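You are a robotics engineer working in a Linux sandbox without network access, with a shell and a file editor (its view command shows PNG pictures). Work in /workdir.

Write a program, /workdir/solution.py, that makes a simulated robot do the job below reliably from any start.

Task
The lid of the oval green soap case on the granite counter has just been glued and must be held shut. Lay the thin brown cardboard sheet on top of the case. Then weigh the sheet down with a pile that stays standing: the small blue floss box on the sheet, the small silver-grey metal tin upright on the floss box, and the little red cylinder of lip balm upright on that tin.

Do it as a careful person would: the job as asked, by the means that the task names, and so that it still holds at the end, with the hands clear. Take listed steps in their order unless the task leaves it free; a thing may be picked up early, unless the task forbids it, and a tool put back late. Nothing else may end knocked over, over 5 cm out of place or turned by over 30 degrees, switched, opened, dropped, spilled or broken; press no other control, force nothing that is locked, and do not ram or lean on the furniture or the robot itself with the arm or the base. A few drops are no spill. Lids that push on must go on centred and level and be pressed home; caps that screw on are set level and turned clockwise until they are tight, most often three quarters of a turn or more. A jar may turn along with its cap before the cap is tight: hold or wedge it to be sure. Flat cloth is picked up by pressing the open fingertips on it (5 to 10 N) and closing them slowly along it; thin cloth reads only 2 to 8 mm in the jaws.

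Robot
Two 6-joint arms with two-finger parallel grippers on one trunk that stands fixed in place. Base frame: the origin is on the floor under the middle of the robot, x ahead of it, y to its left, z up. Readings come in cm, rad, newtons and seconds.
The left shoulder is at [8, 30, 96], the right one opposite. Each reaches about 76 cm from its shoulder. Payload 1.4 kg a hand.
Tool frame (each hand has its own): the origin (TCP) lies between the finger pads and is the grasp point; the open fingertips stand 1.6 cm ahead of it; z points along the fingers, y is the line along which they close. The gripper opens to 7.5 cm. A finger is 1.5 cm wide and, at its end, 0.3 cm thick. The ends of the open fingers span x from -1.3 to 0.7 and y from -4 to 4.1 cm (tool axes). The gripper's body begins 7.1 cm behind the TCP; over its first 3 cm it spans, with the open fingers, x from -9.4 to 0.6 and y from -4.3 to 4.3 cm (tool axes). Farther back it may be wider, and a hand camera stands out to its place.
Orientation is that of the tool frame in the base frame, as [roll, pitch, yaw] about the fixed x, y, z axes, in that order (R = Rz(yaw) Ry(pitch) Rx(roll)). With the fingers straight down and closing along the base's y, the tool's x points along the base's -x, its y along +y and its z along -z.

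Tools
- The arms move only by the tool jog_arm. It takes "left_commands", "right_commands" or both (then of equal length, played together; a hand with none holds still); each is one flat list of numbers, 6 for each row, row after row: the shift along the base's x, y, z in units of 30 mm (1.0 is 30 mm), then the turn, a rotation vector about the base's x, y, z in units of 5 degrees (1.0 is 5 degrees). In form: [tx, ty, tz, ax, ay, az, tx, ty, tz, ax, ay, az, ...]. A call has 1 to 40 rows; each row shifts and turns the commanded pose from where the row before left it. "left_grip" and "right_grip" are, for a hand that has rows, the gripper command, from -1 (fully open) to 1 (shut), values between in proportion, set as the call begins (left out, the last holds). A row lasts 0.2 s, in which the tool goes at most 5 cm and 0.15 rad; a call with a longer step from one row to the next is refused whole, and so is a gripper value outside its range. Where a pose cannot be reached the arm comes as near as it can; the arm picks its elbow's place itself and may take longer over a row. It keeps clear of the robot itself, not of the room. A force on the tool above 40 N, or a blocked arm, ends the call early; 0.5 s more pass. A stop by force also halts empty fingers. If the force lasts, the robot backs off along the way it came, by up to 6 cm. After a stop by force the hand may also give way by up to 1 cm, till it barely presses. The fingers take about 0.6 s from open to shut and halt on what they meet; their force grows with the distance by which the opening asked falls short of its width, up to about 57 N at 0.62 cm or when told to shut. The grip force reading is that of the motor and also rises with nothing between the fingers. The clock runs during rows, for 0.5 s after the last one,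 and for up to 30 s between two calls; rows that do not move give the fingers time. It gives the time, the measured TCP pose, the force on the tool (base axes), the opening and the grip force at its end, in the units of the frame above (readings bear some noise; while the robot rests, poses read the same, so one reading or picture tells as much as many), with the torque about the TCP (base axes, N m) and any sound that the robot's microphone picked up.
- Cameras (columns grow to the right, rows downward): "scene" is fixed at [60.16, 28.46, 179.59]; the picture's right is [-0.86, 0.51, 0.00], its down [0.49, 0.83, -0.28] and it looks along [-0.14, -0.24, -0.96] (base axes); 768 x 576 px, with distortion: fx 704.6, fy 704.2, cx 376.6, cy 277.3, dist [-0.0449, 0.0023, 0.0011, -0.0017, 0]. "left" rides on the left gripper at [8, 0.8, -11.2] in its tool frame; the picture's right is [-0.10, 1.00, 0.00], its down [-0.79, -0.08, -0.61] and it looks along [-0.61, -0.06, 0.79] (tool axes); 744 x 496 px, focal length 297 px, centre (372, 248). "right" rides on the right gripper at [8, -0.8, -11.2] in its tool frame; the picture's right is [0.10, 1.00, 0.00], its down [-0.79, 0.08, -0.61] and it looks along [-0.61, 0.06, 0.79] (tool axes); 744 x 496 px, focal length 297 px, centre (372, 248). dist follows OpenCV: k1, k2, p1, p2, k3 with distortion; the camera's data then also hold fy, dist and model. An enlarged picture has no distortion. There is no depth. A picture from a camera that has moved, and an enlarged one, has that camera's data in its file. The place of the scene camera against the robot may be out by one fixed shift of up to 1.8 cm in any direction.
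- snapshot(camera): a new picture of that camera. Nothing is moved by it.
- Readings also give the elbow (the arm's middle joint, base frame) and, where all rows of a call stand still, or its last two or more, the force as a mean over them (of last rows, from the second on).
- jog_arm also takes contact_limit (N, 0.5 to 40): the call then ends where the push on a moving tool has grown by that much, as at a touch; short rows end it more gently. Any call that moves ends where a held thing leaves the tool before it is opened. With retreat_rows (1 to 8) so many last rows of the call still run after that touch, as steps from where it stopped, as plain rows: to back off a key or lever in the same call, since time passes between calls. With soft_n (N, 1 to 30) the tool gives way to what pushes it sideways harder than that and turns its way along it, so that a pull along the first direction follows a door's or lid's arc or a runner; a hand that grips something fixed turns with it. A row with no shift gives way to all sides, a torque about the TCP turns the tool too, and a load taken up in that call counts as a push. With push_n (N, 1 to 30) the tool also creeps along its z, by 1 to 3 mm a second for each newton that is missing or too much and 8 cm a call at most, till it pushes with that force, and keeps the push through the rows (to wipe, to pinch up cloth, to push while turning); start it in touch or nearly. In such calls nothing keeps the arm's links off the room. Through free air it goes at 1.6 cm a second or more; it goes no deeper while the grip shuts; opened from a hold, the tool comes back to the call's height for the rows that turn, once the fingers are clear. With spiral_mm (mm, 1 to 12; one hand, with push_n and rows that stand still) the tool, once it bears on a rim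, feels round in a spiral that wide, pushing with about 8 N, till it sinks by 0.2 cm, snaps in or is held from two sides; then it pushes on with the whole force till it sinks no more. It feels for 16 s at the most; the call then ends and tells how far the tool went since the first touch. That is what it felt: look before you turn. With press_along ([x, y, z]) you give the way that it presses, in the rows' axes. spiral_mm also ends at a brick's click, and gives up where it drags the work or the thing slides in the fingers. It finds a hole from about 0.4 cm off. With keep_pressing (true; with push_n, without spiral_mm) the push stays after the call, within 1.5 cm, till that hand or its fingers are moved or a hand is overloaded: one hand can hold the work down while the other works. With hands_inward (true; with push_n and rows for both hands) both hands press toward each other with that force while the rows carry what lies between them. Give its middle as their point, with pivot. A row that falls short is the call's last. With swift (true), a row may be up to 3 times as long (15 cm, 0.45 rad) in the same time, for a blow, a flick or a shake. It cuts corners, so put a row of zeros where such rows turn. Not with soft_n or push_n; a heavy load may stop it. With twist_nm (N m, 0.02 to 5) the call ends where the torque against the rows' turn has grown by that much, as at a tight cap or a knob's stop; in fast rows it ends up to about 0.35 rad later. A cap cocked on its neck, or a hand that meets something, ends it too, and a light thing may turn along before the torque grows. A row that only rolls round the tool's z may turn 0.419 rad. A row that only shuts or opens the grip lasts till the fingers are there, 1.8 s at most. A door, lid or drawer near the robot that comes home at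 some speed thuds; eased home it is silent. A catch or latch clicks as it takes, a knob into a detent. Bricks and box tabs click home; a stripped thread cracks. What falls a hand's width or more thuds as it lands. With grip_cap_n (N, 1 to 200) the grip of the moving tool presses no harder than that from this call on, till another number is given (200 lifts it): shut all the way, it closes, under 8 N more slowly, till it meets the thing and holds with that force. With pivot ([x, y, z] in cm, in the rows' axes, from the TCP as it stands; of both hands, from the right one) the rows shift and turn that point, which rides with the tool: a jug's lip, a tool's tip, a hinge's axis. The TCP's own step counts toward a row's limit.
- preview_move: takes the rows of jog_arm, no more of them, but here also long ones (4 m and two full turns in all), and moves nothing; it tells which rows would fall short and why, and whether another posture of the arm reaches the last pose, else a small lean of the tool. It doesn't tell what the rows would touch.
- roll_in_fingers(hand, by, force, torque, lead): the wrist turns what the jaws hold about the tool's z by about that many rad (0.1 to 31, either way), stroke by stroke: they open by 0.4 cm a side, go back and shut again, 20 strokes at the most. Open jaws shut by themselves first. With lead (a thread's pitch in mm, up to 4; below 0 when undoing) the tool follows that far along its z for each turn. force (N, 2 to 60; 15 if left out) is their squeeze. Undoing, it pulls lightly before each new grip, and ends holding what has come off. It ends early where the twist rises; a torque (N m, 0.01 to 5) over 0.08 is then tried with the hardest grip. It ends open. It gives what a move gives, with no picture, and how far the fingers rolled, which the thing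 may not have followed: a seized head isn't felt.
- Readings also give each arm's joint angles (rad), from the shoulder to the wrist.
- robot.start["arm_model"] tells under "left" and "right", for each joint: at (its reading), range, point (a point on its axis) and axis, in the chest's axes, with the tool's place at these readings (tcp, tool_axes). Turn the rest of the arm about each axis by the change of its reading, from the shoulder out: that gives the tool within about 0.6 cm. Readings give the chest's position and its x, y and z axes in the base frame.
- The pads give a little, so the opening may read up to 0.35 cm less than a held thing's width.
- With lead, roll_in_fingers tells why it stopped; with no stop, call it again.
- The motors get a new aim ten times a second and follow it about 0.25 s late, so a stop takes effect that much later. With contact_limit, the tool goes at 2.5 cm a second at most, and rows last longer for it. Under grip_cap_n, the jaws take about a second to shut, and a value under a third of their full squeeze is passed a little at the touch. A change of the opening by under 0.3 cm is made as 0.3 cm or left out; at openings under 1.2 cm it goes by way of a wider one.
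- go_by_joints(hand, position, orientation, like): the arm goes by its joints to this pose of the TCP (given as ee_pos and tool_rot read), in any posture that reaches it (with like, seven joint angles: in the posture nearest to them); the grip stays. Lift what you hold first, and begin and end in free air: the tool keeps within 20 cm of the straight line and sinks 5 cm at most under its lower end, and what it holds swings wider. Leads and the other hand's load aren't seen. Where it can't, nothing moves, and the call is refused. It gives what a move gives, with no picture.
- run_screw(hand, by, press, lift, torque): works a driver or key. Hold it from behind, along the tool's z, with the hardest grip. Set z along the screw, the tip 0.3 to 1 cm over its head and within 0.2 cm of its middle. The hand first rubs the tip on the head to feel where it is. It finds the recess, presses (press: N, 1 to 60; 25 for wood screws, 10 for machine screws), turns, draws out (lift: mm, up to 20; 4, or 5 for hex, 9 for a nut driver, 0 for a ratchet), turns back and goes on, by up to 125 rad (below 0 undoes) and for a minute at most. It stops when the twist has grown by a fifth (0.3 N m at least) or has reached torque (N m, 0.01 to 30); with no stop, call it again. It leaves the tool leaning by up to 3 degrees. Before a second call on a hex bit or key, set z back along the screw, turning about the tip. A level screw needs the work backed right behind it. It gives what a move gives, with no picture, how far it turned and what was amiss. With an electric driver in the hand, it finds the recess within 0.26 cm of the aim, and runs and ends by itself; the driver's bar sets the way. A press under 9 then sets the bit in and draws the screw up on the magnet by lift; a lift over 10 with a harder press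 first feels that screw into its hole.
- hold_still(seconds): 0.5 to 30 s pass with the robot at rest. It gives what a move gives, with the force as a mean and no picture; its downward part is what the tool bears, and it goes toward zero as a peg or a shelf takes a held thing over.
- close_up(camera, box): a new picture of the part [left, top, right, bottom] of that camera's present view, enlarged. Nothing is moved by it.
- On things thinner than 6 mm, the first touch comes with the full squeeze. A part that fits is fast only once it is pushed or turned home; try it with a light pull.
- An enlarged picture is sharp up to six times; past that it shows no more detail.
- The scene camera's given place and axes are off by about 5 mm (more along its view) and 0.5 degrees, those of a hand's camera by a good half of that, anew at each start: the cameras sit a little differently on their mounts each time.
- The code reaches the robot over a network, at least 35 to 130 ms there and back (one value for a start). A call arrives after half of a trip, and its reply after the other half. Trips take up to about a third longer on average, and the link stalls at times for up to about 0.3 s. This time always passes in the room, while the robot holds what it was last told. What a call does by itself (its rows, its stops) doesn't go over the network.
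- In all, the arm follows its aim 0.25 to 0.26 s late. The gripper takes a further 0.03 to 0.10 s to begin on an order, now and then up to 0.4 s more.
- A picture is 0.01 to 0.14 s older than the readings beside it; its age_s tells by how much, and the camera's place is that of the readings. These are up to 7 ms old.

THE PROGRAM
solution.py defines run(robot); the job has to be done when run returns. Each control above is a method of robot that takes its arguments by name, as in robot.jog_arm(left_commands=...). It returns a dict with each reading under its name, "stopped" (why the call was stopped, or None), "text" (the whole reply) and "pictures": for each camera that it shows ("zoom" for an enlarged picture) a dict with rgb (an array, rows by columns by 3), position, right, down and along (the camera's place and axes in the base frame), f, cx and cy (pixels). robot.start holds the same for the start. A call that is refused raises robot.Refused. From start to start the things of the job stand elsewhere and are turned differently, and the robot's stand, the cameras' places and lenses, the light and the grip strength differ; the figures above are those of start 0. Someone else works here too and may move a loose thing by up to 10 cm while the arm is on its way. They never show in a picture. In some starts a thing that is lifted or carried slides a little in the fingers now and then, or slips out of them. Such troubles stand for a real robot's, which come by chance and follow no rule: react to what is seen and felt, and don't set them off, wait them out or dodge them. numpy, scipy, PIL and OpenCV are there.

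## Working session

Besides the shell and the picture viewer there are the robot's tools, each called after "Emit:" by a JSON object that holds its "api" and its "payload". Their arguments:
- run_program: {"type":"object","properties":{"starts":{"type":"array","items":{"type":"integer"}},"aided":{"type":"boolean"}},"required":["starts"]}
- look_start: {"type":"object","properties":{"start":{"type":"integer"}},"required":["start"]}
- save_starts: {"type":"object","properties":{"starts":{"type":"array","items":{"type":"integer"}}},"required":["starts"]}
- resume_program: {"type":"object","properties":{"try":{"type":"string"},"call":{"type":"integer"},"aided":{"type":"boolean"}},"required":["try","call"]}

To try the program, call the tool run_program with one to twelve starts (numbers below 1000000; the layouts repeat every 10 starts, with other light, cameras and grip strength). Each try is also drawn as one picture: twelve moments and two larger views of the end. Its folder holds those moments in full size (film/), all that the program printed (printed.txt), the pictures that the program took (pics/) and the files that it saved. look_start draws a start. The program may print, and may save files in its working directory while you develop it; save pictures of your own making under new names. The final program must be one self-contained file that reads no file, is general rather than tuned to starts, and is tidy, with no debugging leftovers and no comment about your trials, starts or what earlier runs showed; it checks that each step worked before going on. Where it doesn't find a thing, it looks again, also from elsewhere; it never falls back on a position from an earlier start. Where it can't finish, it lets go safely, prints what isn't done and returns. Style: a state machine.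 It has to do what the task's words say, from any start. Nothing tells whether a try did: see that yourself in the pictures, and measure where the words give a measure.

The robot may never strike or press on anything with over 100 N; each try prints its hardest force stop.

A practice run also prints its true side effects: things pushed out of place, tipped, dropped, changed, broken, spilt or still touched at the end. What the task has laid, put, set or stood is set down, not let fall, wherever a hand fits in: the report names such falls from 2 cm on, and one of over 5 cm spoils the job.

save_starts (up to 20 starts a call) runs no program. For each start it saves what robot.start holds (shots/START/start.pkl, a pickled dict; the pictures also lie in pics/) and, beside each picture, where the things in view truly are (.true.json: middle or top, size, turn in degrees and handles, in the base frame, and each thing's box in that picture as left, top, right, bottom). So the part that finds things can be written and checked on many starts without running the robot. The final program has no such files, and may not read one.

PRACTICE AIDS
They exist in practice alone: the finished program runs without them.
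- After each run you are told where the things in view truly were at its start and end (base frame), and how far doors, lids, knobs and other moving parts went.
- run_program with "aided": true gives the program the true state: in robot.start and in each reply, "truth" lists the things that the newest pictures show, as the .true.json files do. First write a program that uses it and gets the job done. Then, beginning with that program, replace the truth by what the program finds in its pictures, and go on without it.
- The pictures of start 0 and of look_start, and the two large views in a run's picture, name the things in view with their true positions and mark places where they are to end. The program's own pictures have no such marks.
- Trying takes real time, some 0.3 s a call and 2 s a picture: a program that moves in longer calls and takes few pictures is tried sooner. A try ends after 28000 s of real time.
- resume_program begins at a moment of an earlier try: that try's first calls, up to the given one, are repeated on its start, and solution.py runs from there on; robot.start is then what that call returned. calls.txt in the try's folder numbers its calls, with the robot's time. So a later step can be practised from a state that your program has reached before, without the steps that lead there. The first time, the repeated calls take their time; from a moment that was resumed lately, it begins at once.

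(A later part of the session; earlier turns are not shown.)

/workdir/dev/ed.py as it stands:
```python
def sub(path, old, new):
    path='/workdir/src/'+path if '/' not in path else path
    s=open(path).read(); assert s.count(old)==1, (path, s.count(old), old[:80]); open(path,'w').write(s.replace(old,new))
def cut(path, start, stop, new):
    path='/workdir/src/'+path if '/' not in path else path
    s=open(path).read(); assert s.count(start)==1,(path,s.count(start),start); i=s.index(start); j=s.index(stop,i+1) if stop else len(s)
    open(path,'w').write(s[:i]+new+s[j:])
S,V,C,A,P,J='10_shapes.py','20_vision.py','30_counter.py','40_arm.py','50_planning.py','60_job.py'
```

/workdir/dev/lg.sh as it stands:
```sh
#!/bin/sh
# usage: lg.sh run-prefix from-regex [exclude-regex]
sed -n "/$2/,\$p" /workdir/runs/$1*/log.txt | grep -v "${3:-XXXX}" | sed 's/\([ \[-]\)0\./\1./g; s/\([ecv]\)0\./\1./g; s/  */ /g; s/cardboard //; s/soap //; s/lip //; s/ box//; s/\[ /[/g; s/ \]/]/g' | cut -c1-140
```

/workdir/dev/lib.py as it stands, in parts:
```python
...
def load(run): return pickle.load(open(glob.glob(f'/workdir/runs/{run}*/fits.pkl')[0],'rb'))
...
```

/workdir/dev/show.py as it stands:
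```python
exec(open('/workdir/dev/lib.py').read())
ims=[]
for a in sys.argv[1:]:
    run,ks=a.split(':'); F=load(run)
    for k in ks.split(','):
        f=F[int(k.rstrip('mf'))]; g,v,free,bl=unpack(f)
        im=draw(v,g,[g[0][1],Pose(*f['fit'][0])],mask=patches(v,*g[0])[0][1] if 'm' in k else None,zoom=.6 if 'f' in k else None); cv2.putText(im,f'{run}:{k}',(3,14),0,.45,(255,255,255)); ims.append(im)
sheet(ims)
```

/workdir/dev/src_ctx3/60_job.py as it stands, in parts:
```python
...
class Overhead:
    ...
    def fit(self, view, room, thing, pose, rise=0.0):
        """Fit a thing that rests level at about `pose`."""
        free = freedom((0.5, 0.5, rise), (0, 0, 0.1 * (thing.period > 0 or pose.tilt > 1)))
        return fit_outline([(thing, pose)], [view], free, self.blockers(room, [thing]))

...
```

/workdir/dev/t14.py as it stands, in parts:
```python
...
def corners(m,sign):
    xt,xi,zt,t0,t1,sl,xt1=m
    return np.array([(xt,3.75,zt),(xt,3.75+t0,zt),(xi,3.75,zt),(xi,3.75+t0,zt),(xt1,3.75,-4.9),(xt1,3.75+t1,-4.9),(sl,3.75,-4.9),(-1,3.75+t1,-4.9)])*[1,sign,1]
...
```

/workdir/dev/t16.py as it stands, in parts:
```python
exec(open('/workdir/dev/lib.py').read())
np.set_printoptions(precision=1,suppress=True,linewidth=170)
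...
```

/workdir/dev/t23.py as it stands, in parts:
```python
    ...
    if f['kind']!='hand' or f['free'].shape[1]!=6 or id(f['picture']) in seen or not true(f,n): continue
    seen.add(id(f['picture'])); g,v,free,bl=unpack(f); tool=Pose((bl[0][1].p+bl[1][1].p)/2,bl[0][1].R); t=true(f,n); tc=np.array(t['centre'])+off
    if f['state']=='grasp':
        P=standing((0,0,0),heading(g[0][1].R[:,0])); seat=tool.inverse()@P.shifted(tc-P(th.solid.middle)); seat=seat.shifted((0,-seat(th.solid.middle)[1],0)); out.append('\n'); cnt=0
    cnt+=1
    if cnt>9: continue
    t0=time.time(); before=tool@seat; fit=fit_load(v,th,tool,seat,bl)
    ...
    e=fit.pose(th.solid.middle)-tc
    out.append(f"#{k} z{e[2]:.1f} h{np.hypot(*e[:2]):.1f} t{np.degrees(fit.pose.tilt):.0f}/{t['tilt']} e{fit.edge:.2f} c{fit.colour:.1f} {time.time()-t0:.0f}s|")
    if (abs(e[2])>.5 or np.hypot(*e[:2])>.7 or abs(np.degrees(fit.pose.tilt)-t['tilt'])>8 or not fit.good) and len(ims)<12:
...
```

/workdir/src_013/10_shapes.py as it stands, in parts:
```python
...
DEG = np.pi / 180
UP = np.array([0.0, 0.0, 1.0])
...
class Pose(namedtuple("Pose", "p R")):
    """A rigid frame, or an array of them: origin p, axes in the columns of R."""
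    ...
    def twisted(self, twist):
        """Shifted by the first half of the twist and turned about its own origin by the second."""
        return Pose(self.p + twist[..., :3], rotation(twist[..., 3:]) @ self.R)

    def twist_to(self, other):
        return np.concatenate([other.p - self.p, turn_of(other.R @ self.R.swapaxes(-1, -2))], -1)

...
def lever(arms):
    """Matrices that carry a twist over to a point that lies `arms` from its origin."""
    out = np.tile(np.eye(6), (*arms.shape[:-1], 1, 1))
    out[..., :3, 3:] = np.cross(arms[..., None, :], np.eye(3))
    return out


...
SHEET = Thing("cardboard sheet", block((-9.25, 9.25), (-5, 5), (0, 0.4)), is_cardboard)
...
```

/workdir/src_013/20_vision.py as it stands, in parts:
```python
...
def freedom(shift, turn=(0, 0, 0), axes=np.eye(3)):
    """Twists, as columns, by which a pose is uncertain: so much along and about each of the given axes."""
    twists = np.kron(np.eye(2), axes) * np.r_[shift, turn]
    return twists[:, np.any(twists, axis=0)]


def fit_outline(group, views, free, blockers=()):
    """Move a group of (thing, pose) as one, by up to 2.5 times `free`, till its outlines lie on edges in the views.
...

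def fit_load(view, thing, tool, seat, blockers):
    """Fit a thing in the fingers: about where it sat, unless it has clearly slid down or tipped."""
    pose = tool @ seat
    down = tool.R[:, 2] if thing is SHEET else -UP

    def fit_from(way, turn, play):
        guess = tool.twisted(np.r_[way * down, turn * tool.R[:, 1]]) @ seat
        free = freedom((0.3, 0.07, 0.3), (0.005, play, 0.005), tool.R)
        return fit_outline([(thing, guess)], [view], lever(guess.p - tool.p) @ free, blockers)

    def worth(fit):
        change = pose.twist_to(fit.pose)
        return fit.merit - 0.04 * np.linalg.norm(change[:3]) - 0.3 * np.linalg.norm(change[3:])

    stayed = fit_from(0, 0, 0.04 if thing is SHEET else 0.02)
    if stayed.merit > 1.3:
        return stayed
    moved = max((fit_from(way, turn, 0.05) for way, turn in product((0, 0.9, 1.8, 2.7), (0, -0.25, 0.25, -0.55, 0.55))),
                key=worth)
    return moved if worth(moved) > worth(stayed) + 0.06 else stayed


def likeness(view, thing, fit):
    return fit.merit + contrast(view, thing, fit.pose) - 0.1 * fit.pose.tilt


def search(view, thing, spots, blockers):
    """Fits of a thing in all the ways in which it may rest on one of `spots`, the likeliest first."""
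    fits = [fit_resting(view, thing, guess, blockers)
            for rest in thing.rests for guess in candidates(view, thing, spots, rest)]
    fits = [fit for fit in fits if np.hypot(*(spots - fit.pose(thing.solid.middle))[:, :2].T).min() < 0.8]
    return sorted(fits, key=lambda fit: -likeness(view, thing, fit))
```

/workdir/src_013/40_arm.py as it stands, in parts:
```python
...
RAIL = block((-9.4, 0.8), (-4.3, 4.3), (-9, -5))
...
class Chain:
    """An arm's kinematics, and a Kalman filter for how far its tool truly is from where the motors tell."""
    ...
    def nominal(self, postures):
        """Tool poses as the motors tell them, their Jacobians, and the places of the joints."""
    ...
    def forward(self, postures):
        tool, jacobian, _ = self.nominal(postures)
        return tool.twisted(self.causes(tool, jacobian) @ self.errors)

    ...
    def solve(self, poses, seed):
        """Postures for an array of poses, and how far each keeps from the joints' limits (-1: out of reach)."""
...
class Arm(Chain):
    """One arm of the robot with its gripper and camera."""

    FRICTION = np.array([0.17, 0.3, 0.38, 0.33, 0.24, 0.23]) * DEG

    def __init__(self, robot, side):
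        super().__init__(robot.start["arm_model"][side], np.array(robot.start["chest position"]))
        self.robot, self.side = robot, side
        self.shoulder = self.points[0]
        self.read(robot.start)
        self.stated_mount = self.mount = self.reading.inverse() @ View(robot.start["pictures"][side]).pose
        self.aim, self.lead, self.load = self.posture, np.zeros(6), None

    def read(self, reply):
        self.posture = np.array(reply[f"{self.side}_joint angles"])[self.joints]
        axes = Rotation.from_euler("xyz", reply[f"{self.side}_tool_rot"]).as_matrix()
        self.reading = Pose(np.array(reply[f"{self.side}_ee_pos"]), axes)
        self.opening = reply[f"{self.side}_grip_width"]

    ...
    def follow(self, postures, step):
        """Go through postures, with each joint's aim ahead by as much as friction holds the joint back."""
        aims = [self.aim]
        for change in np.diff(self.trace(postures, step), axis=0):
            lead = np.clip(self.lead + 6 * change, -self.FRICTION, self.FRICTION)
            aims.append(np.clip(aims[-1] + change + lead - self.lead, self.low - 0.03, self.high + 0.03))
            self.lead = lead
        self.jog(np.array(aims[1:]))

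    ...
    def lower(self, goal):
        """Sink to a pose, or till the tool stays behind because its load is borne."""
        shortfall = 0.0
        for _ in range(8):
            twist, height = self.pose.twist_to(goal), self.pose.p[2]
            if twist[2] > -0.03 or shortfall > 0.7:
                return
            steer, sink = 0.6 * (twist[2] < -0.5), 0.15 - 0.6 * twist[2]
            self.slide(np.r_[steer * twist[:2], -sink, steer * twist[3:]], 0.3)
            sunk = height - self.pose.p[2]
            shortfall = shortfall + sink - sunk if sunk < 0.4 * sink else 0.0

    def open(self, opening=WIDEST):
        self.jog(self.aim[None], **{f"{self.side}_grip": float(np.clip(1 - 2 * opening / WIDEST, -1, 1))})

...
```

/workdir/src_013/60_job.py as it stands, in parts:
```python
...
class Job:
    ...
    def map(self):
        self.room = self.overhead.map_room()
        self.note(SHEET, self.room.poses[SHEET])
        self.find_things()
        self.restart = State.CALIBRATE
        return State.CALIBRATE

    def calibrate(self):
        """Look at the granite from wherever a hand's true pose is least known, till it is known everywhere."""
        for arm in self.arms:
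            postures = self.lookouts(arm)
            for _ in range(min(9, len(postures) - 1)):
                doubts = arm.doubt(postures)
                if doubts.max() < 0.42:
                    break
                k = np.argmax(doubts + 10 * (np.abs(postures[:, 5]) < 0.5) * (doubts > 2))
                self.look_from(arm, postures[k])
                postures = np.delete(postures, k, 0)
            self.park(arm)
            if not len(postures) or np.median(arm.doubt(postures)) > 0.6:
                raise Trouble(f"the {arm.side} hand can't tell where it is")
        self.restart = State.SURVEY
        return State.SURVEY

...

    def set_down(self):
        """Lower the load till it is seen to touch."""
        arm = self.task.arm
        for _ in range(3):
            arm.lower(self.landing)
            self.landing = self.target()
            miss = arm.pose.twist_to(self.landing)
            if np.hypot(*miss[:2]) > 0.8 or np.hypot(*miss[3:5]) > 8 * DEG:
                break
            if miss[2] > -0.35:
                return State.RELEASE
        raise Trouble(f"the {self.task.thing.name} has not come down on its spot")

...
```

View /workdir/runs/013_start3/film.png

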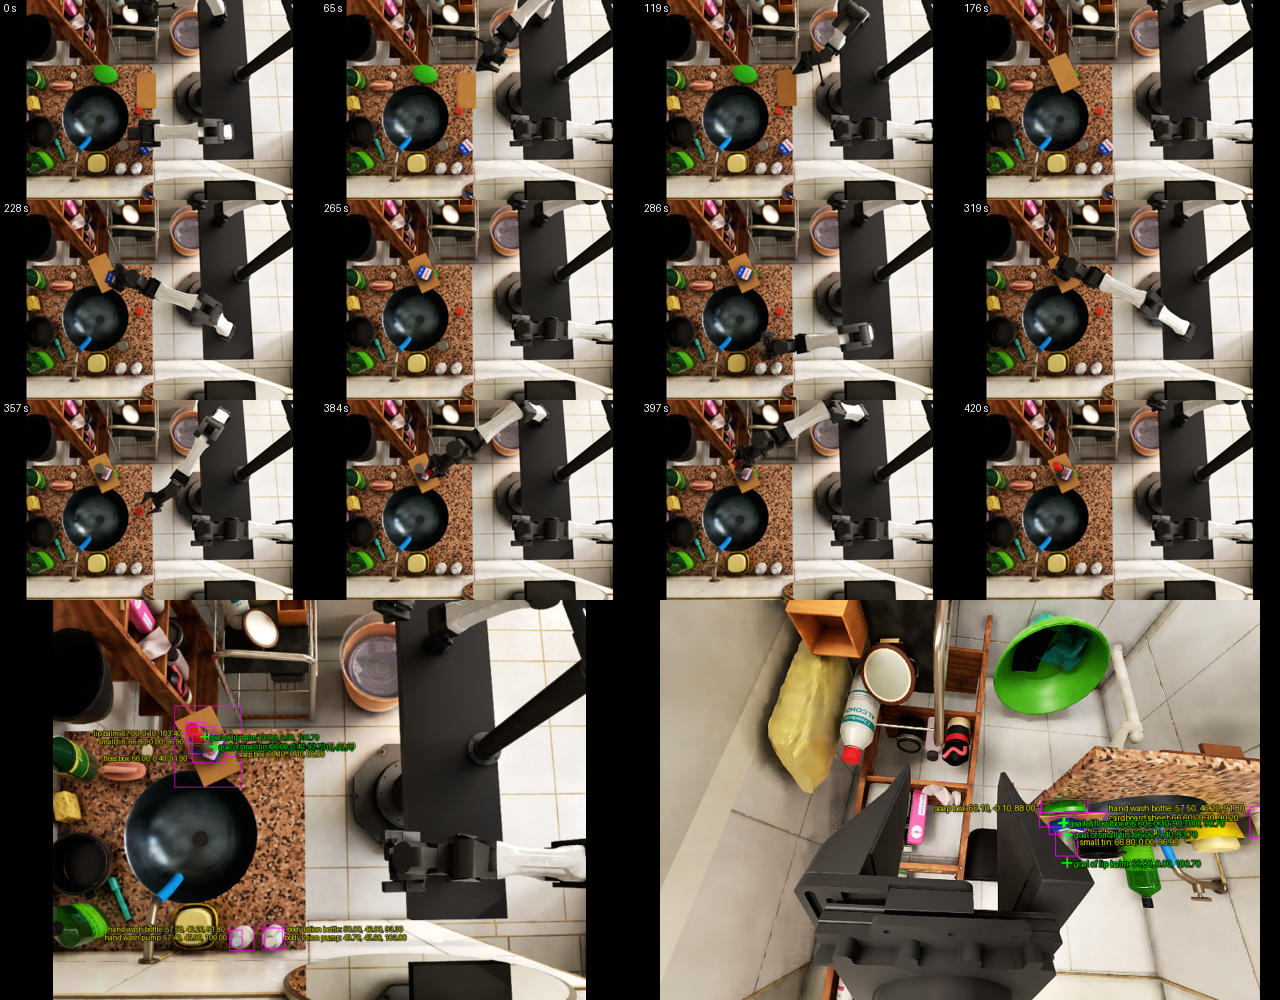

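```bash
cd /workdir && cat > dev/t25.py <<'EOF'
exec(open('/workdir/dev/lib.py').read())
for fn in sorted(glob.glob(f'runs/{sys.argv[1]}*/joints.pkl')):
    Jn=pickle.load(open(fn,'rb'))
    for side in('left','right'):
        L=[j for j in Jn if j[0]==side and not j[2] and j[1] in('calibrate','reach','survey','unfold')]
        d=np.degrees([j[6]-j[3] for j in L]); lag=np.degrees([j[4]-j[6] for j in L]); lead=np.array([j[5] for j in L])/Arm.FRICTION
        s=fn[5:15]+side[0]
        for k in range(6):
            p,m=lag[(lead[:,k]>.99)&(d[:,k]>.2),k],lag[(lead[:,k]<-.99)&(d[:,k]<-.2),k]
            s+=f' |{np.median(p):.2f}±{p.std():.2f} {np.median(m):.2f}±{m.std():.2f}'
        print(s.replace('0.','.'))
if len(sys.argv)>2:
    Jn=pickle.load(open(glob.glob(f'runs/{sys.argv[2]}*/joints.pkl')[0],'rb')); prev={}
    for j in Jn:
        if j[1] in('grasp','align','set_down','release') and j[2] in sys.argv[3:] and j[0] in prev:
            print(j[1][:3],'q',np.degrees(j[6][1:4]).round(0),'daim',np.degrees(j[4]-prev[j[0]][4])[1:4],'dq',np.degrees(j[6]-j[3])[1:4],'lag',np.degrees(j[4]-j[6])[1:4],'lead',(j[5]/Arm.FRICTION)[1:4].round(1))
        prev[j[0]]=j
EOF
python3 dev/t25.py 013 013_start8 tin "lip balm" "floss box" | sed 's/\([ \[-]\)0\./\1./g; s/  */ /g'
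```

```text
013_start0l |.14±.14 -.25±.31 |.55±.22 -.29±.24 |.36±.21 -.44±.29 |.39±.20 -.61±.23 |.25±.21 -.30±.16 |.38±.12 -.39±.21
013_start0r |.23±.15 -.12±.12 |.75±.19 -.59±.23 |.55±.18 -.53±.39 |.34±.26 -.53±.46 |.24±.11 -.11±.11 |.26±.13 -.49±.18
013_start2l |.12±.18 -.26±.42 |.44±.19 -.36±.21 |.63±.17 -.49±.28 |.25±.25 -.77±.19 |.44±.29 -.13±.19 |.24±.18 -.18±.17
013_start2r |-.03±.09 -.22±.27 |.51±.29 -.35±.39 |.31±.27 -.29±.29 |.23±.34 -.33±.31 |.23±.19 -.23±.22 |.23±.33 -.40±.30
013_start3l |.04±.13 -.34±.12 |.45±.22 -.26±.22 |.46±.21 -.49±.25 |.38±.16 -.62±.40 |.17±.23 -.47±.08 |.00±.13 -.39±.12
013_start3r |.10±.19 -.26±.19 |.66±.24 -.37±.23 |.34±.17 -.29±.41 |.34±.37 -.52±.37 |.16±.23 -.32±.23 |.26±.04 -.11±.19
013_start8l |.09±.11 -.16±.14 |.72±.14 -.18±.38 |.28±.25 -.71±.24 |.18±.16 -.36±.24 |.25±.17 -.20±.14 |.24±.21 -.22±.13
013_start8r |.21±.06 -.23±.06 |.76±.16 -.53±.17 |.34±.15 -.55±.13 |.09±.19 -.38±.24 |.42±.12 -.21±.09 |.21±.14 -.31±.07
gra q [ 14. 123. -8.] daim [-3.2 -2.08 4.68] dq [-2.01 -1.66 4.87] lag [-.65 -.72 -.1 ] lead [-1. -1. 1.]
gra q [ 13. 123. -9.] daim [-.72 -.26 -.99] dq [-.92 -.34 -.86] lag [-.46 -.63 -.23] lead [-1. -1. -1.]
ali q [46. 60. 19.] daim [ 3.45 -4.05 4.23] dq [ 3.27 -3.84 3.5 ] lag [ 1.21 -1.54 1.13] lead [ 1. -1. 1.]
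set q [47. 61. 19.] daim [ .63 1.91 -1.64] dq [ .74 .74 -.29] lag [ 1.09 -.37 -.22] lead [ 1. 1. -1.]
set q [47. 61. 18.] daim [ .34 .55 -.79] dq [ .29 .4 -1.09] lag [ 1.15 -.22 .08] lead [ 1. 1. -1.]
set q [47. 62. 17.] daim [ .09 .61 -.7 ] dq [ . .46 -1.2 ] lag [ 1.24 -.07 .58] lead [ 1. 1. -1.]
set q [47. 62. 16.] daim [ .09 .57 -.66] dq [ .11 .4 -.92] lag [1.21 .1 .84] lead [ 1. 1. -1.]
set q [47. 63. 15.] daim [ .09 .48 -.57] dq [ . .34 -.92] lag [1.3 .24 1.19] lead [ 1. 1. -1.]
rel q [47. 63. 15.] daim [. . .] dq [-.11 . -.06] lag [1.41 .24 1.25] lead [ 1. 1. -1.]
rel q [47. 63. 15.] daim [. . .] dq [. . .] lag [1.41 .24 1.25] lead [ 1. 1. -1.]
gra q [30. 98. -4.] daim [-1.76 -2.97 4.63] dq [-.46 -1.6 4.18] lag [-1.12 -1.45 .53] lead [-1. -1. 1.]
gra q [28. 97. -4.] daim [-1.31 -.53 -1.06] dq [-1.32 -1.38 .4 ] lag [-1.11 -.6 -.93] lead [-1. -1. -1.]
ali q [46. 50. 26.] daim [ 1.35 1.46 -1.39] dq [ 1.38 1.03 -1.09] lag [ .59 -.54 -.61] lead [ 1. 1. -1.]
set q [46. 53. 24.] daim [-1.17 3.53 -3.02] dq [ .11 2.46 -2.41] lag [-.7 .52 -1.23] lead [-1. 1. -1.]
set q [46. 54. 22.] daim [-.08 .86 -.78] dq [-.4 1.49 -2.01] lag [-.38 -.1 -. ] lead [-1. 1. -1.]
set q [46. 55. 22.] daim [-.05 .76 -.71] dq [ . .23 -.29] lag [-.43 .43 -.42] lead [-1. 1. -1.]
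set q [46. 55. 21.] daim [-.05 .74 -.69] dq [-.11 .4 -.92] lag [-.36 .77 -.19] lead [-1. 1. -1.]
rel q [46. 56. 21.] daim [. . .] dq [ . .8 -.29] lag [-.36 -.03 .09] lead [-1. 1. -1.]
rel q [46. 56. 20.] daim [. . .] dq [ . .4 -.23] lag [-.36 -.43 .32] lead [-1. 1. -1.]
gra q [ 14. 129. -30.] daim [-3.73 -1.71 5.5 ] dq [-2.41 -1.32 4.87] lag [-.77 -.86 .47] lead [-1. -1. 1.]
gra q [ 13. 128. -29.] daim [-.76 -.38 .06] dq [-.92 -.69 .92] lag [-.61 -.55 -.39] lead [-1. -1. 1.]
ali q [38. 60. 13.] daim [-1.39 6.07 -4.65] dq [ .06 5.27 -3.61] lag [-.68 -.36 -.33] lead [-1. 1. -1.]
ali q [38. 59. 13.] daim [-.55 -1.32 -.09] dq [-.17 -1.49 -.06] lag [-1.06 -.19 -.37] lead [-1. -1. -1.]
ali q [37. 61. 12.] daim [-.32 1.89 -.23] dq [-.69 2.52 -.74] lag [-.69 -.83 .15] lead [-1. 1. -1.]
ali q [37. 59. 14.] daim [ 1.01 -2.21 1.31] dq [-.11 -2.64 1.55] lag [ .43 -.4 -.09] lead [ 1. -1. 1.]
ali q [37. 61. 12.] daim [ .43 1.88 -1.65] dq [ .11 1.72 -1.43] lag [ .74 -.24 -.31] lead [ 1. 1. -1.]
set q [37. 63. 11.] daim [-1.46 3.42 -2.8 ] dq [ .11 2.52 -1.72] lag [-.83 .66 -1.38] lead [-1. 1. -1.]
rel q [37. 63. 10.] daim [. . .] dq [ . .46 -.74] lag [-.83 .21 -.64] lead [-1. 1. -1.]
rel q [37. 64. 9.] daim [. . .] dq [-.23 .52 -.74] lag [-.6 -.31 .11] lead [-1. 1. -1.]
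```

```bash
cd /workdir && cat > dev/t26.py <<'EOF'
exec(open('/workdir/dev/lib.py').read())
for fn in sorted(glob.glob(f'runs/{sys.argv[1]}*/joints.pkl')):
    Jn=pickle.load(open(fn,'rb')); s=int(fn.split('start')[1].split('/')[0]); d=pickle.load(open(f'shots/{s%10}/start.pkl','rb'))
    for side in('left','right'):
        ch=Chain(d['arm_model'][side],np.array(d['chest position']))
        A,b,who=[],[],[]
        for j in Jn:
            if j[0]!=side or j[1] in('set_down','release') or (j[1]=='grasp'): continue
            tool,Jc,piv=ch.nominal(j[6]); Ji=np.linalg.inv(Jc); hand=tool.p-12*tool.R[:,2]-3*tool.R[:,0]
            tau=np.array([np.cross(Jc[3:,k],hand-piv[k])[2] for k in range(6)]); dq=np.degrees(j[6]-j[3]); lead=j[5]/Arm.FRICTION
            for k in range(6):
                if abs(lead[k])>.99 and dq[k]*lead[k]>.25:
                    row=np.zeros(6+6+2+3); row[:6]=np.degrees(Ji[k])*[1,1,1,DEG,DEG,DEG]; row[6+k]=lead[k]
                    if k in(1,2): row[11+k]=lead[k]*(abs(tau[k])-(40,25)[k-1])/20
                    if k in(1,2,3): row[13+k]=(j[2]=='tin')*tau[k]/(40,25,10)[k-1]
                    A.append(row); b.append(np.degrees(j[4]-j[6])[k]); who.append(k)
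        A,b,who=map(np.array,(A,b,who)); x=np.linalg.solve(A.T@A+.05*np.eye(A.shape[1]),A.T@b); r=b-A@x
        print((fn[5:15]+side[0]+f' c{x[:6]} F{x[6:12]} b{x[12:14]} tin{x[14:]} sd{np.array([r[who==k].std() for k in range(6)])}').replace('0.','.').replace('  ',' '))
EOF
python3 dev/t26.py 013
```

```text
013_start0l c[ .07 .05 .26 -.09 -.48 .08] F[.14 .71 .67 .37 .13 .35] b[ .37 -.37] tin[.4 .04 .77] sd[.2 .26 .29 .33 .19 .19]
013_start0r c[ .02 .01 .07 .03 -.18 -. ] F[.14 .71 .51 .58 .19 .26] b[.28 .4 ] tin[. . .] sd[.12 .19 .33 .42 .13 .16]
013_start2l c[ .1  .05 .14 -.06 -.39 .22] F[.2 .62 .64 .39 .21 .25] b[ .27 -.4 ] tin[.18 .35 .5 ] sd[.24 .15 .24 .29 .24 .18]
013_start2r c[ .09 .02 .1  .07 -.16 -. ] F[.13 .58 .33 .3 .2 .22] b[.26 .26] tin[. . .] sd[.17 .28 .32 .31 .22 .2 ]
013_start3l c[ .05 .03 .09 -.09 -.24 -.11] F[.14 .68 .61 .42 .22 .19] b[ .37 -.39] tin[.26 .36 .48] sd[.12 .19 .27 .33 .23 .12]
013_start3r c[ .  .02 .1  .2 -.11 .05] F[.19 .75 .4 .43 .26 .11] b[.42 .33] tin[. . .] sd[.13 .24 .31 .39 .22 .15]
013_start8l c[ .13 .02 .06 -.03 -.11 -. ] F[.15 .63 .59 .29 .17 .19] b[ .19 -.41] tin[.34 .21 .53] sd[.11 .21 .33 .25 .16 .15]
013_start8r c[ .06 .05 .04 .02 -.17 .01] F[.23 .66 .44 .23 .36 .17] b[.23 .24] tin[. . .] sd[.07 .14 .15 .21 .16 .15]
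```

```bash
cd /workdir && python3 - <<'EOF'
exec(open('/workdir/dev/ed.py').read())
sub(A,"FRICTION = np.array([0.17, 0.3, 0.38, 0.33, 0.24, 0.23]) * DEG","FRICTION = np.array([0.15, 0.62, 0.45, 0.35, 0.21, 0.21]) * DEG")
sub(A,'''        """Go through postures, with each joint's aim ahead by as much as friction holds the joint back."""
        aims = [self.aim]
''','''        """Go through postures, with each joint's aim ahead by as much as friction holds the joint back.

        The shoulder's friction grows with the stretch of the arm; FRICTION holds for half a metre.
        """
        stretch = np.hypot(*(self.forward(postures[-1]).p - self.shoulder)[:2])
        aims, friction = [self.aim], self.FRICTION * [1, stretch / 50, 1, 1, 1, 1]
''')
sub(A,"-self.FRICTION, self.FRICTION)","-friction, friction)")
sub(A,'''            if twist[2] > -0.03 or shortfall > 0.7:
                return
            steer, sink = 0.6 * (twist[2] < -0.5), 0.15 - 0.6 * twist[2]
''','''            if -twist[2] < (0.45 if shortfall else 0.2) or shortfall > 0.8:
                return
            steer, sink = 0.6 * (twist[2] < -0.6), 0.08 - 0.6 * twist[2]
''')
sub(J,"            if miss[2] > -0.35:","            if miss[2] > -0.45:")
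EOF
cat > dev/ev.sh <<'EOF'
#!/bin/sh
# events of runs: slides, troubles, stops
for d in /workdir/runs/$1*/; do echo "== $(basename $d)"; python3 - "$d" <<'PY'
import sys,re
last=''
for l in open(sys.argv[1]+'log.txt'):
    m=re.search(r'load#.* d\[(.*?)\] r(\d+)',l); show=False
    if re.match(r'^[A-Z_]+ call',l): last=l.split()[0]
    if m:
        d=[float(x) for x in m.group(1).split()]; show=max(map(abs,d))>.45 or int(m.group(2))>5 or 'BAD' in l
    if show or '!!' in l or 'TROUBLE' in l or ' merit ' in l: print(re.sub(r' +',' ',(last[:5]+' ' if ' merit ' not in l else '')+l.strip()).replace('0.','.').replace('cardboard ','')[:150])
PY
done
EOF
chmod +x dev/ev.sh; dev/ev.sh 013; sh dev/lg.sh 013_start0 '^PLAN' 'fit#\|locate' | cut -c1-135 | head -42
```

```text
== 013_start0
sheet right merit -1.78 yaw 0 pitch 78 spot [67.63 -5.59 89.1 ] grip [-7.5 5. 1.1]
CARRY load#117 t=126 at [ 59.9 -12.9 94.6] d[-.5 -.4 .1] r0 e.95 c1.00 tilt 7 w.36 g19.5 true 7 [ 1.7 -.7 -.9]
floss box left merit -1.67 yaw 1 pitch 65 spot [68.37 -5.86 89.5 ] grip [. 1.2 2.3]
tin left merit -.54 yaw -20 pitch 75 spot [68.31 -5.57 92.5 ] grip [. . 4.2]
lip balm right merit -.38 yaw 30 pitch 75 spot [68.78 -5.85 99.5 ] grip [. . 3.6]
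GRASP load#500 t=349 at [61.1 13.3 91. ] d[ .2 .1 -. ] r9 e.90 c.94 tilt 9 w3.07 g12.4 true 0 [ 1.8 -.9 -.7]
ALIGN load#542 t=368 at [ 69.1 -6. 104.5] d[-. -. .3] r6 e.90 c.95 tilt 6 w3.07 g12.9 true 4 [ 2.1 -.7 -.6]
== 013_start2
sheet right merit -2.31 yaw 10 pitch 78 spot [61.08 -2.11 89.87] grip [-7.5 5. 1.1]
floss box left merit -1.00 yaw 2 pitch 65 spot [61.26 -1.98 9.27] grip [. . 2.3]
GRASP load#235 t=200 at [49.6 32.4 89.9] d[-.2 -.1 -.3] r8 e.73 c.98 tilt 8 w6.19 g11.5 true 0 [ .8 1.2 -.5]
CARRY load#245 t=209 at [ 5.3 22.7 101.1] d[ .5 -.1 .4] r14 e.74 c1.00 tilt 9 w6.16 g9.1 true 5 [.9 1. .1]
tin left merit -.31 yaw -40 pitch 60 spot [61.62 -2.22 93.27] grip [. . 4.2]
lip balm right merit -.21 yaw 30 pitch 60 spot [ 61.77 -2.44 10.27] grip [. . 3.6]
== 013_start3
sheet right merit -2.25 yaw 10 pitch 78 spot [68.37 .27 88.56] grip [-7.5 5. 1.1]
CARRY load#133 t=136 at [69.1 -8.5 92.6] d[1.4 .2 . ] r8 e.92 c.99 tilt 2 w.36 g17.8 true 3 [ 2.2 .5 -1. ]
floss box left merit -.97 yaw 41 pitch 65 spot [68.98 .05 88.96] grip [. . 2.3]
CARRY load#253 t=209 at [49.7 29.5 93.1] d[-.4 -.3 -.3] r6 e.74 c.91 tilt 9 w5.76 g14.9 true 2 [ 2.3 .6 -1.7]
CARRY load#298 t=230 at [68.7 .3 95.2] d[ .4 -.4 .5] r8 e.85 c1.00 tilt 6 w5.76 g14.5 true 7 [ 2.6 .4 -1.1]
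tin left merit -1.20 yaw 0 pitch 65 spot [68.29 .81 91.96] grip [. . 5.2]
ALIGN load#446 t=318 at [68.7 .7 99.2] d[-.6 .2 -.2] r1 e.64 c.86 tilt 1 w4.66 g15.3 true 1 [ 1.6 .6 -1.5]
lip balm right merit -.44 yaw 30 pitch 75 spot [68.94 .44 98.96] grip [. . 3.6]
== 013_start8
sheet right merit -2.02 yaw 20 pitch 78 spot [61.2 4.47 88.25] grip [-7.5 5. 1.1]
CARRY load#103 t=124 at [43.2 1.4 92.3] d[ .6 -.5 -.1] r5 e.78 c1.00 tilt 11 w.36 g16.0 true 11 [-1.8 -.1 -1.8]
CARRY load#113 t=128 at [49.6 .4 93.8] d[ .7 -.1 . ] r5 e.81 c1.00 tilt 9 w.36 g16.5 true 9 [-1.8 -. -1.6]
floss box left merit -.68 yaw -21 pitch 55 spot [61.37 4.34 88.65] grip [. . 2.3]
tin left merit -.21 yaw 10 pitch 55 spot [61.98 3.96 91.65] grip [. . 4.2]
lip balm left merit -.33 yaw -20 pitch 65 spot [62.5 3.63 98.65] grip [. . 3.6]
PLAN call 42 t=82
 sheet right merit -1.78 yaw 0 pitch 78 spot [67.63 -5.59 89.1] grip [-7.5 5. 1.1]
REACH call 42 t=82
 slide [2.97 -.07 -.8] [-.3 -. -.2] got [2.89 . -.7] [-. -.2 -.3] F[-4 -2 3]
 slide [3.76 -.09 -.95] [-.4 .1 .] got [3.69 -.21 -.9] [-.3 -.3 -.1] F[-3 -1 3]
GRASP call 53 t=106
 slide [. -1.5 2.] [. . .] got [.03 -1.4 1.85] [-. -.2 .6] F[2 2 -3]
 load#96 t=116 at [52.1 -6.5 87.8] d[-.2 . -.1] r1 e.92 c1.00 tilt 12 w0.36 g18.9 true 12 [1.8 -.7 -.6]
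 opening .36
CARRY call 59 t=116
 load#97 t=119 at [50.5 -9.8 90.9] d[.1 -.2 -.1] r0 e.87 c.99 tilt 13 w0.36 g19.2 true 12 [1.7 -.7 -.7]
 load#107 t=122 at [53.2 -13.5 95.1] d[.2 -.3 -.] r0 e.85 c.99 tilt 9 w0.36 g19.3 true 9 [1.8 -.7 -.7]
CARRY call 67 t=122
 load#117 t=126 at [59.9 -12.9 94.6] d[-.5 -.4 .1] r0 e.95 c1.00 tilt 7 w0.36 g19.5 true 7 [1.7 -.7 -.9]
CARRY call 71 t=126
 load#127 t=129 at [65.6 -13.2 93.9] d[. . .1] r0 e.85 c1.00 tilt 5 w0.36 g19.3 true 5 [1.8 -.6 -.8]
 load#137 t=132 at [70.4 -13.5 93.3] d[.1 . .1] r0 e.87 c1.00 tilt 3 w0.36 g19.2 true 2 [1.9 -.6 -.7]
ALIGN call 79 t=132
 load#147 t=132 at [70.4 -13.5 93.3] d[. . .1] r0 e.83 c1.00 tilt 3 w0.36 g19.2 true 2 [1.8 -.6 -.7]
 slide [-.18 -.21 -2.16] [-.1 .5 -.4] got [-.05 -.4 -2.21] [-.2 .7 -.6] F[-1 0 2]
 load#157 t=135 at [70.4 -13.9 91.1] d[-. . .] r0 e.84 c1.00 tilt 3 w0.36 g19.2 true 3 [1.8 -.6 -.7]
SET_DOWN call 86 t=135
 slide [-.08 .11 -1.1] [-. -.2 .1] got [-.18 .26 -1.01] [-.1 -. .1] F[-5 0 3]
 slide [.03 -.04 -.49] [. -.2 .1] got [.04 -.15 -.36] [-.1 -1.1 .2] F[-6 1 3]
 slide [. . -.28] [. . -.] got [.07 .05 -.03] [.1 -.4 .1] F[-3 -1 2]
 slide [-. . -.26] [-. . -.] got [. . -.02] [. . .] F[-4 -1 4]
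 slide [-. . -.25] [-. . -.] got [. -.04 -.07] [. -.2 -.] F[-6 0 3]
 slide [-. . -.2] [-. . -.] got [.02 .01 -.05] [.1 .1 -.] F[-5 0 3]
 load#167 t=145 at [70.4 -13.8 89.6] d[. -.1 .] r0 e.87 c1.00 tilt 2 w0.36 g18.8 true 2 [1.8 -.6 -.7]
RELEASE call 95 t=145
 slide [-4.34 -5.48 .25] [. . .] got [-4.51 -5.42 -2.03] [.3 2.3 -.2] F[5 1 -3]
SURVEY call 99 t=153
PLAN call 105 t=160
 floss left merit -1.67 yaw 1 pitch 65 spot [68.37 -5.86 89.5] grip [. 1.2 2.3]
REACH call 105 t=160
 slide [2.54 .34 -1.57] [.2 .3 -.6] got [2.55 .32 -1.66] [.4 .3 -.9] F[-3 -1 1]
 slide [3.56 -.02 -1.57] [-.4 -. -.6] got [3.35 -.14 -1.61] [-.6 -.1 -.8] F[-4 0 1]
 slide [.22 .12 .04] [.2 .1 .2] got [.39 .19 .02] [.4 .2 .7] F[-3 0 1]
GRASP call 117 t=181
 slide [-.34 -.25 -.09] [-.3 -.2 1.1] got [-.29 -.2 -.34] [-.6 -.4 .7] F[2 1 0]
 slide [-.06 -.05 .25] [.2 .2 .4] got [-.24 .04 -.27] [.1 1. .9] F[4 2 -3]
 slide [.18 -.09 .52] [.2 -.8 -.4] got [.31 -.18 .69] [.4 -1. -.5] F[0 2 -2]
```

```bash
cd /workdir && python3 dev/show.py 013_start0:500,542 013_start2:235,245 013_start3:253,298,446,133
```

```text
(no output)
```

View /workdir/dev/m.png

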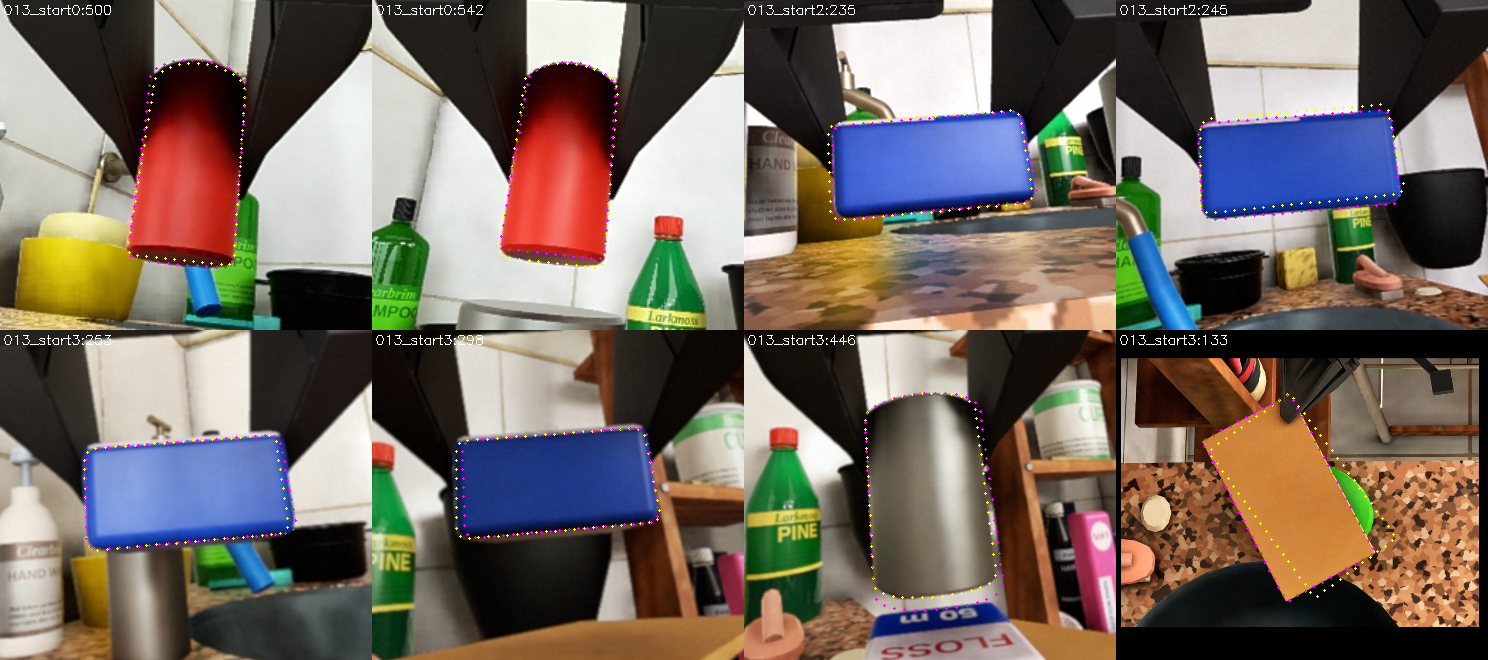

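```bash
cd /workdir && python3 - <<'EOF'
exec(open('/workdir/dev/ed.py').read())
cut(V,'def fit_load(','def likeness(','''def fit_load(view, thing, tool, seat, blockers):
    """Fit a thing in the fingers: about where it sat, unless it has clearly slid down or tipped."""
    pose, pinch = tool @ seat, tool.R[:, 1]
    down, across, play = (tool.R[:, 2], 0.35, 0.04) if thing is SHEET else (-UP, 0.17, 0.02)

    def fit_from(way, turn, width):
        guess = tool.twisted(np.r_[way * down, turn * pinch]) @ seat
        free = freedom((width * across, 0.07, 0.35), (0.005, width * play, 0.005),
                       np.c_[np.cross(pinch, down), pinch, down])
        return fit_outline([(thing, guess)], [view], lever(guess.p - tool.p) @ free, blockers)

    def worth(fit):
        change = pose.twist_to(fit.pose)
        return fit.merit - 0.04 * np.linalg.norm(change[:3]) - 0.3 * np.linalg.norm(change[3:])

    stayed = fit_from(0, 0, 1)
    if stayed.edge > 0.72:
        return stayed
    moved = max((fit_from(way, turn, 2.2) for way in (0, 0.9, 1.8, 2.7) for turn in (0, -0.25, 0.25, -0.55, 0.55)),
                key=worth)
    return moved if worth(moved) - worth(stayed) > 0.03 + 0.5 * max(0, stayed.edge - 0.4) else stayed


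''')
s=open('/workdir/dev/t23.py').read()
s=s.replace("if cnt>9: continue","if cnt>12: continue").replace('''out.append(f"#{k} z{e[2]:.1f} h{np.hypot(*e[:2]):.1f} t{np.degrees(fit.pose.tilt):.0f}/{t['tilt']} e{fit.edge:.2f} c{fit.colour:.1f} {time.time()-t0:.0f}s|")''',
'''out.append(f"{'#%d '%k if cnt==1 else ''}{e[2]:.1f} {np.hypot(*e[:2]):.1f} {np.degrees(fit.pose.tilt):.0f}/{t['tilt']}{'' if fit.edge>.55 else ' e%.2f'%fit.edge}|")''').replace("out.append('\\n'); cnt=0","out.append('\\n   ' if out else ''); cnt=0")
open('/workdir/dev/t23.py','w').write(s)
EOF
python3 dev/t23.py 012_start3:floss 012_start8:tin 011_start8:floss 013_start0:floss 013_start0:tin 013_start0:lip 013_start2:floss 013_start2:tin 013_start2:lip 013_start3:floss 013_start3:tin 013_start3:lip
```

```text
012_start3:floss #191 .0 .5 0/0|.3 .7 1/2|.0 .7 1/1|.1 .7 3/1|-.0 .7 2/1|-.0 .8 2/0|-.2 .4 1/1|
   #314 .1 .1 0/1|.1 .2 34/37|-.0 .2 11/10|-.0 .2 1/1|-.1 .1 2/1|-.1 .1 0/1|-.1 .1 1/0|
   #617 .1 .1 0/1|
   #715 .0 .1 1/1|-.0 .3 2/1|-.1 .2 4/1|-.1 .2 4/0|-.3 .1 2/2 e.52|
   #819 .0 .2 2/0|-.0 .4 1/5|-.0 .3 1/5|-.2 .4 19/14|-.2 .4 22/16|-.3 .3 20/14|-.3 .2 19/13 e.55|-.3 .1 13/7 e.51|-.2 .5 19/13 e.55|-.2 .4 20/14|-.3 .4 21/14|-.2 .4 7/2|
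   #1516 .1 .3 2/0|-.1 .1 3/1|-.1 .2 1/2|-.2 .3 4/1|-.3 .3 1/3 e.53|
   #1629 .1 .3 0/1|
012_start8:tin #326 .3 .2 1/1|.2 .3 1/0|.3 .2 2/3|.3 .2 0/1|.3 .3 3/1|.2 .3 5/4|.3 .2 1/2 e.51|.3 .1 1/0|.2 .3 8/8|.3 .2 7/8|.1 .3 6/7|.2 .2 4/6|
   #607 .2 .2 0/2|.1 .3 1/2|.2 .3 9/5|.1 .2 0/3|.1 .2 0/3|.2 .1 0/3 e.54|.0 .1 2/1|
   #769 .2 .2 0/2|.1 .3 1/0|.2 .2 1/3|.3 .3 7/10|.3 .1 1/4|.2 .1 0/2|.2 .0 1/1|
011_start8:floss #179 .2 .0 1/1|.1 .3 6/6|.2 .3 5/2|-.2 .2 6/1|-.1 .2 6/1|-.3 .2 3/0|
013_start0:floss #226 -.1 4.9 0/1 e.49|-5.9 3.8 13/0 e.23|-11.0 1.5 0/0 e.00|-12.8 2.0 0/0 e.00|-1.1 29.6 0/1 e.00|-6.3 37.0 0/1 e.00|-6.3 37.0 0/1 e.00|-4.7 37.6 0/3 e.00|-4.3 37.3 0/4 e.00|-4.1 37.0 0/5 e.00|-4.4 37.0 0/6 e.00|-3.3 36.9 0/6 e.00|
013_start0:tin #380 .1 6.0 1/0 e.43|-7.6 4.9 3/1 e.24|-8.3 1.8 1/1 e.00|-8.8 19.8 1/1 e.00|-8.6 28.2 1/2 e.00|-8.6 28.2 1/2 e.00|-6.8 28.4 1/0 e.00|-5.4 28.5 1/2 e.00|
013_start0:lip #500 -1.6 8.0 0/0 e.46|-4.5 8.8 7/1 e.39|-15.1 1.6 1/4 e.20|-16.4 18.9 1/9 e.22|-16.2 18.9 0/9 e.11|-11.6 17.8 12/4 e.18|-15.2 19.1 0/1 e.00|-15.2 19.1 0/1 e.00|-12.2 19.0 2/3 e.18|-11.8 19.0 1/5 e.27|
013_start2:floss #235 .0 26.3 0/0 e.00|-8.0 25.6 0/0|-11.7 16.8 1/5 e.30|-9.5 7.5 0/2 e.19|-8.7 4.5 0/1 e.00|-6.2 11.8 0/4 e.00|-6.2 11.8 0/4 e.00|-3.9 11.9 0/4 e.00|-1.9 12.3 1/3 e.28|
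013_start2:tin #359 .1 16.1 1/1 e.40|-7.3 14.7 4/0 e.27|-8.1 5.5 1/2 e.16|-9.7 6.9 0/0 e.00|-8.7 13.1 0/1 e.00|-8.8 13.1 0/1 e.00|-6.7 13.1 0/1 e.00|-5.2 13.3 0/0 e.00|
013_start2:lip #479 .0 18.4 0/0 e.00|-7.6 14.7 0/1 e.00|-15.6 9.6 0/1 e.00|-16.4 9.7 0/2 e.00|-16.4 9.7 0/2 e.00|-13.7 9.7 0/0 e.00|-12.4 1.1 0/1 e.00|
013_start3:floss #252 -.7 1.8 1/1 e.16|-2.0 5.4 13/2 e.27|-8.0 8.4 0/1 e.00|-9.5 13.0 0/2 e.00|-9.4 21.5 0/3 e.00|-8.0 3.1 0/6 e.00|-6.2 37.5 0/7 e.00|-5.7 37.3 0/4 e.00|-5.7 37.3 0/4 e.00|-4.5 36.6 0/4 e.00|-2.9 36.5 0/4 e.00|
013_start3:tin #394 .0 23.5 0/0 e.00|-3.5 18.7 0/1 e.00|-6.2 14.9 0/0 e.00|-8.2 19.0 0/0 e.00|-8.5 23.4 0/1 e.00|-8.5 23.4 0/1 e.00|-6.9 23.5 0/1 e.00|-6.4 24.1 0/2 e.00|-5.4 24.1 0/2 e.00|
013_start3:lip #525 -1.0 1.3 2/0 e.16|-4.8 8.6 12/0 e.20|-13.4 9.3 0/0 e.00|-16.6 16.0 0/0 e.00|-15.8 23.7 0/1 e.00|-15.8 23.7 0/1 e.00|-13.7 23.7 0/2 e.00|-12.6 23.8 0/4 e.00|
```

```bash
cd /workdir && python3 - <<'EOF'
s=open('/workdir/dev/t23.py').read()
s=s.replace("tool=Pose((bl[0][1].p+bl[1][1].p)/2,bl[0][1].R)","tool=[p for so,p in bl if so.corners.shape==RAIL.corners.shape and np.allclose(so.corners,RAIL.corners)][0]")
open('/workdir/dev/t23.py','w').write(s)
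EOF
python3 dev/t23.py 013_start0:floss 013_start0:tin 013_start0:lip 013_start2:floss 013_start2:tin 013_start2:lip 013_start3:floss 013_start3:tin 013_start3:lip
```

```text
013_start0:floss #226 .0 .4 1/1|-.0 .1 1/0|-.0 .2 2/0|.0 .2 2/0|.0 .3 1/1|.1 .3 2/1|.1 .3 2/1|.1 .5 1/3|.1 .7 1/4|.1 .8 0/5|-.0 .7 0/6|-.1 .4 1/6|
013_start0:tin #380 .1 .1 2/0|.1 .1 0/1|.2 .3 1/1|.2 .4 0/1|.2 .3 1/2|.2 .3 0/2|.1 .3 2/0|.1 .3 1/2|
013_start0:lip #500 .2 .4 1/0|-.0 .3 1/1|-.1 .3 2/4|.0 .4 6/9|.0 .4 6/9|.2 .4 2/4|.3 .4 1/1|.4 .4 0/1|.4 .5 1/3|.2 .4 3/5|
013_start2:floss #235 .0 .2 1/0|.0 .3 2/0|-.1 .3 1/5|-.2 .4 2/2|-.1 .3 4/1|-.0 .3 7/4|-.1 .3 7/4|-.0 .3 7/4|-.0 .2 5/3|
013_start2:tin #359 .2 .1 0/1|.0 .1 1/0|.1 .1 3/2|.0 .2 1/0|.2 .1 1/1|.1 .1 1/1|.1 .0 0/1|.2 .1 0/0|
013_start2:lip #479 .2 .2 0/0|.1 .2 0/1|.0 .2 0/1|.0 .2 1/2|-.0 .2 1/2|.0 .1 0/0|.1 .1 0/1|
013_start3:floss #252 .0 .5 1/1|-.3 .3 8/2|-.3 .1 6/1|-.3 .4 6/2|-.2 .4 5/3|-.2 .3 2/6|.5 .7 8/7|.3 .9 2/4|.3 .9 2/4|.4 .9 3/4|.2 1.0 3/4|
013_start3:tin #394 .1 .2 0/0|.1 .2 1/1|.1 .2 2/0|.1 .2 3/0|.1 .2 5/1|.0 .1 6/1|.0 .2 8/1|-.0 .2 7/2|-.2 .2 7/2|
013_start3:lip #525 .3 .1 0/0|.3 .3 0/0|.3 .4 1/0|.3 .4 1/0|.3 .4 3/1|.3 .4 3/1|.4 .3 0/2|.3 .3 1/4|
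```

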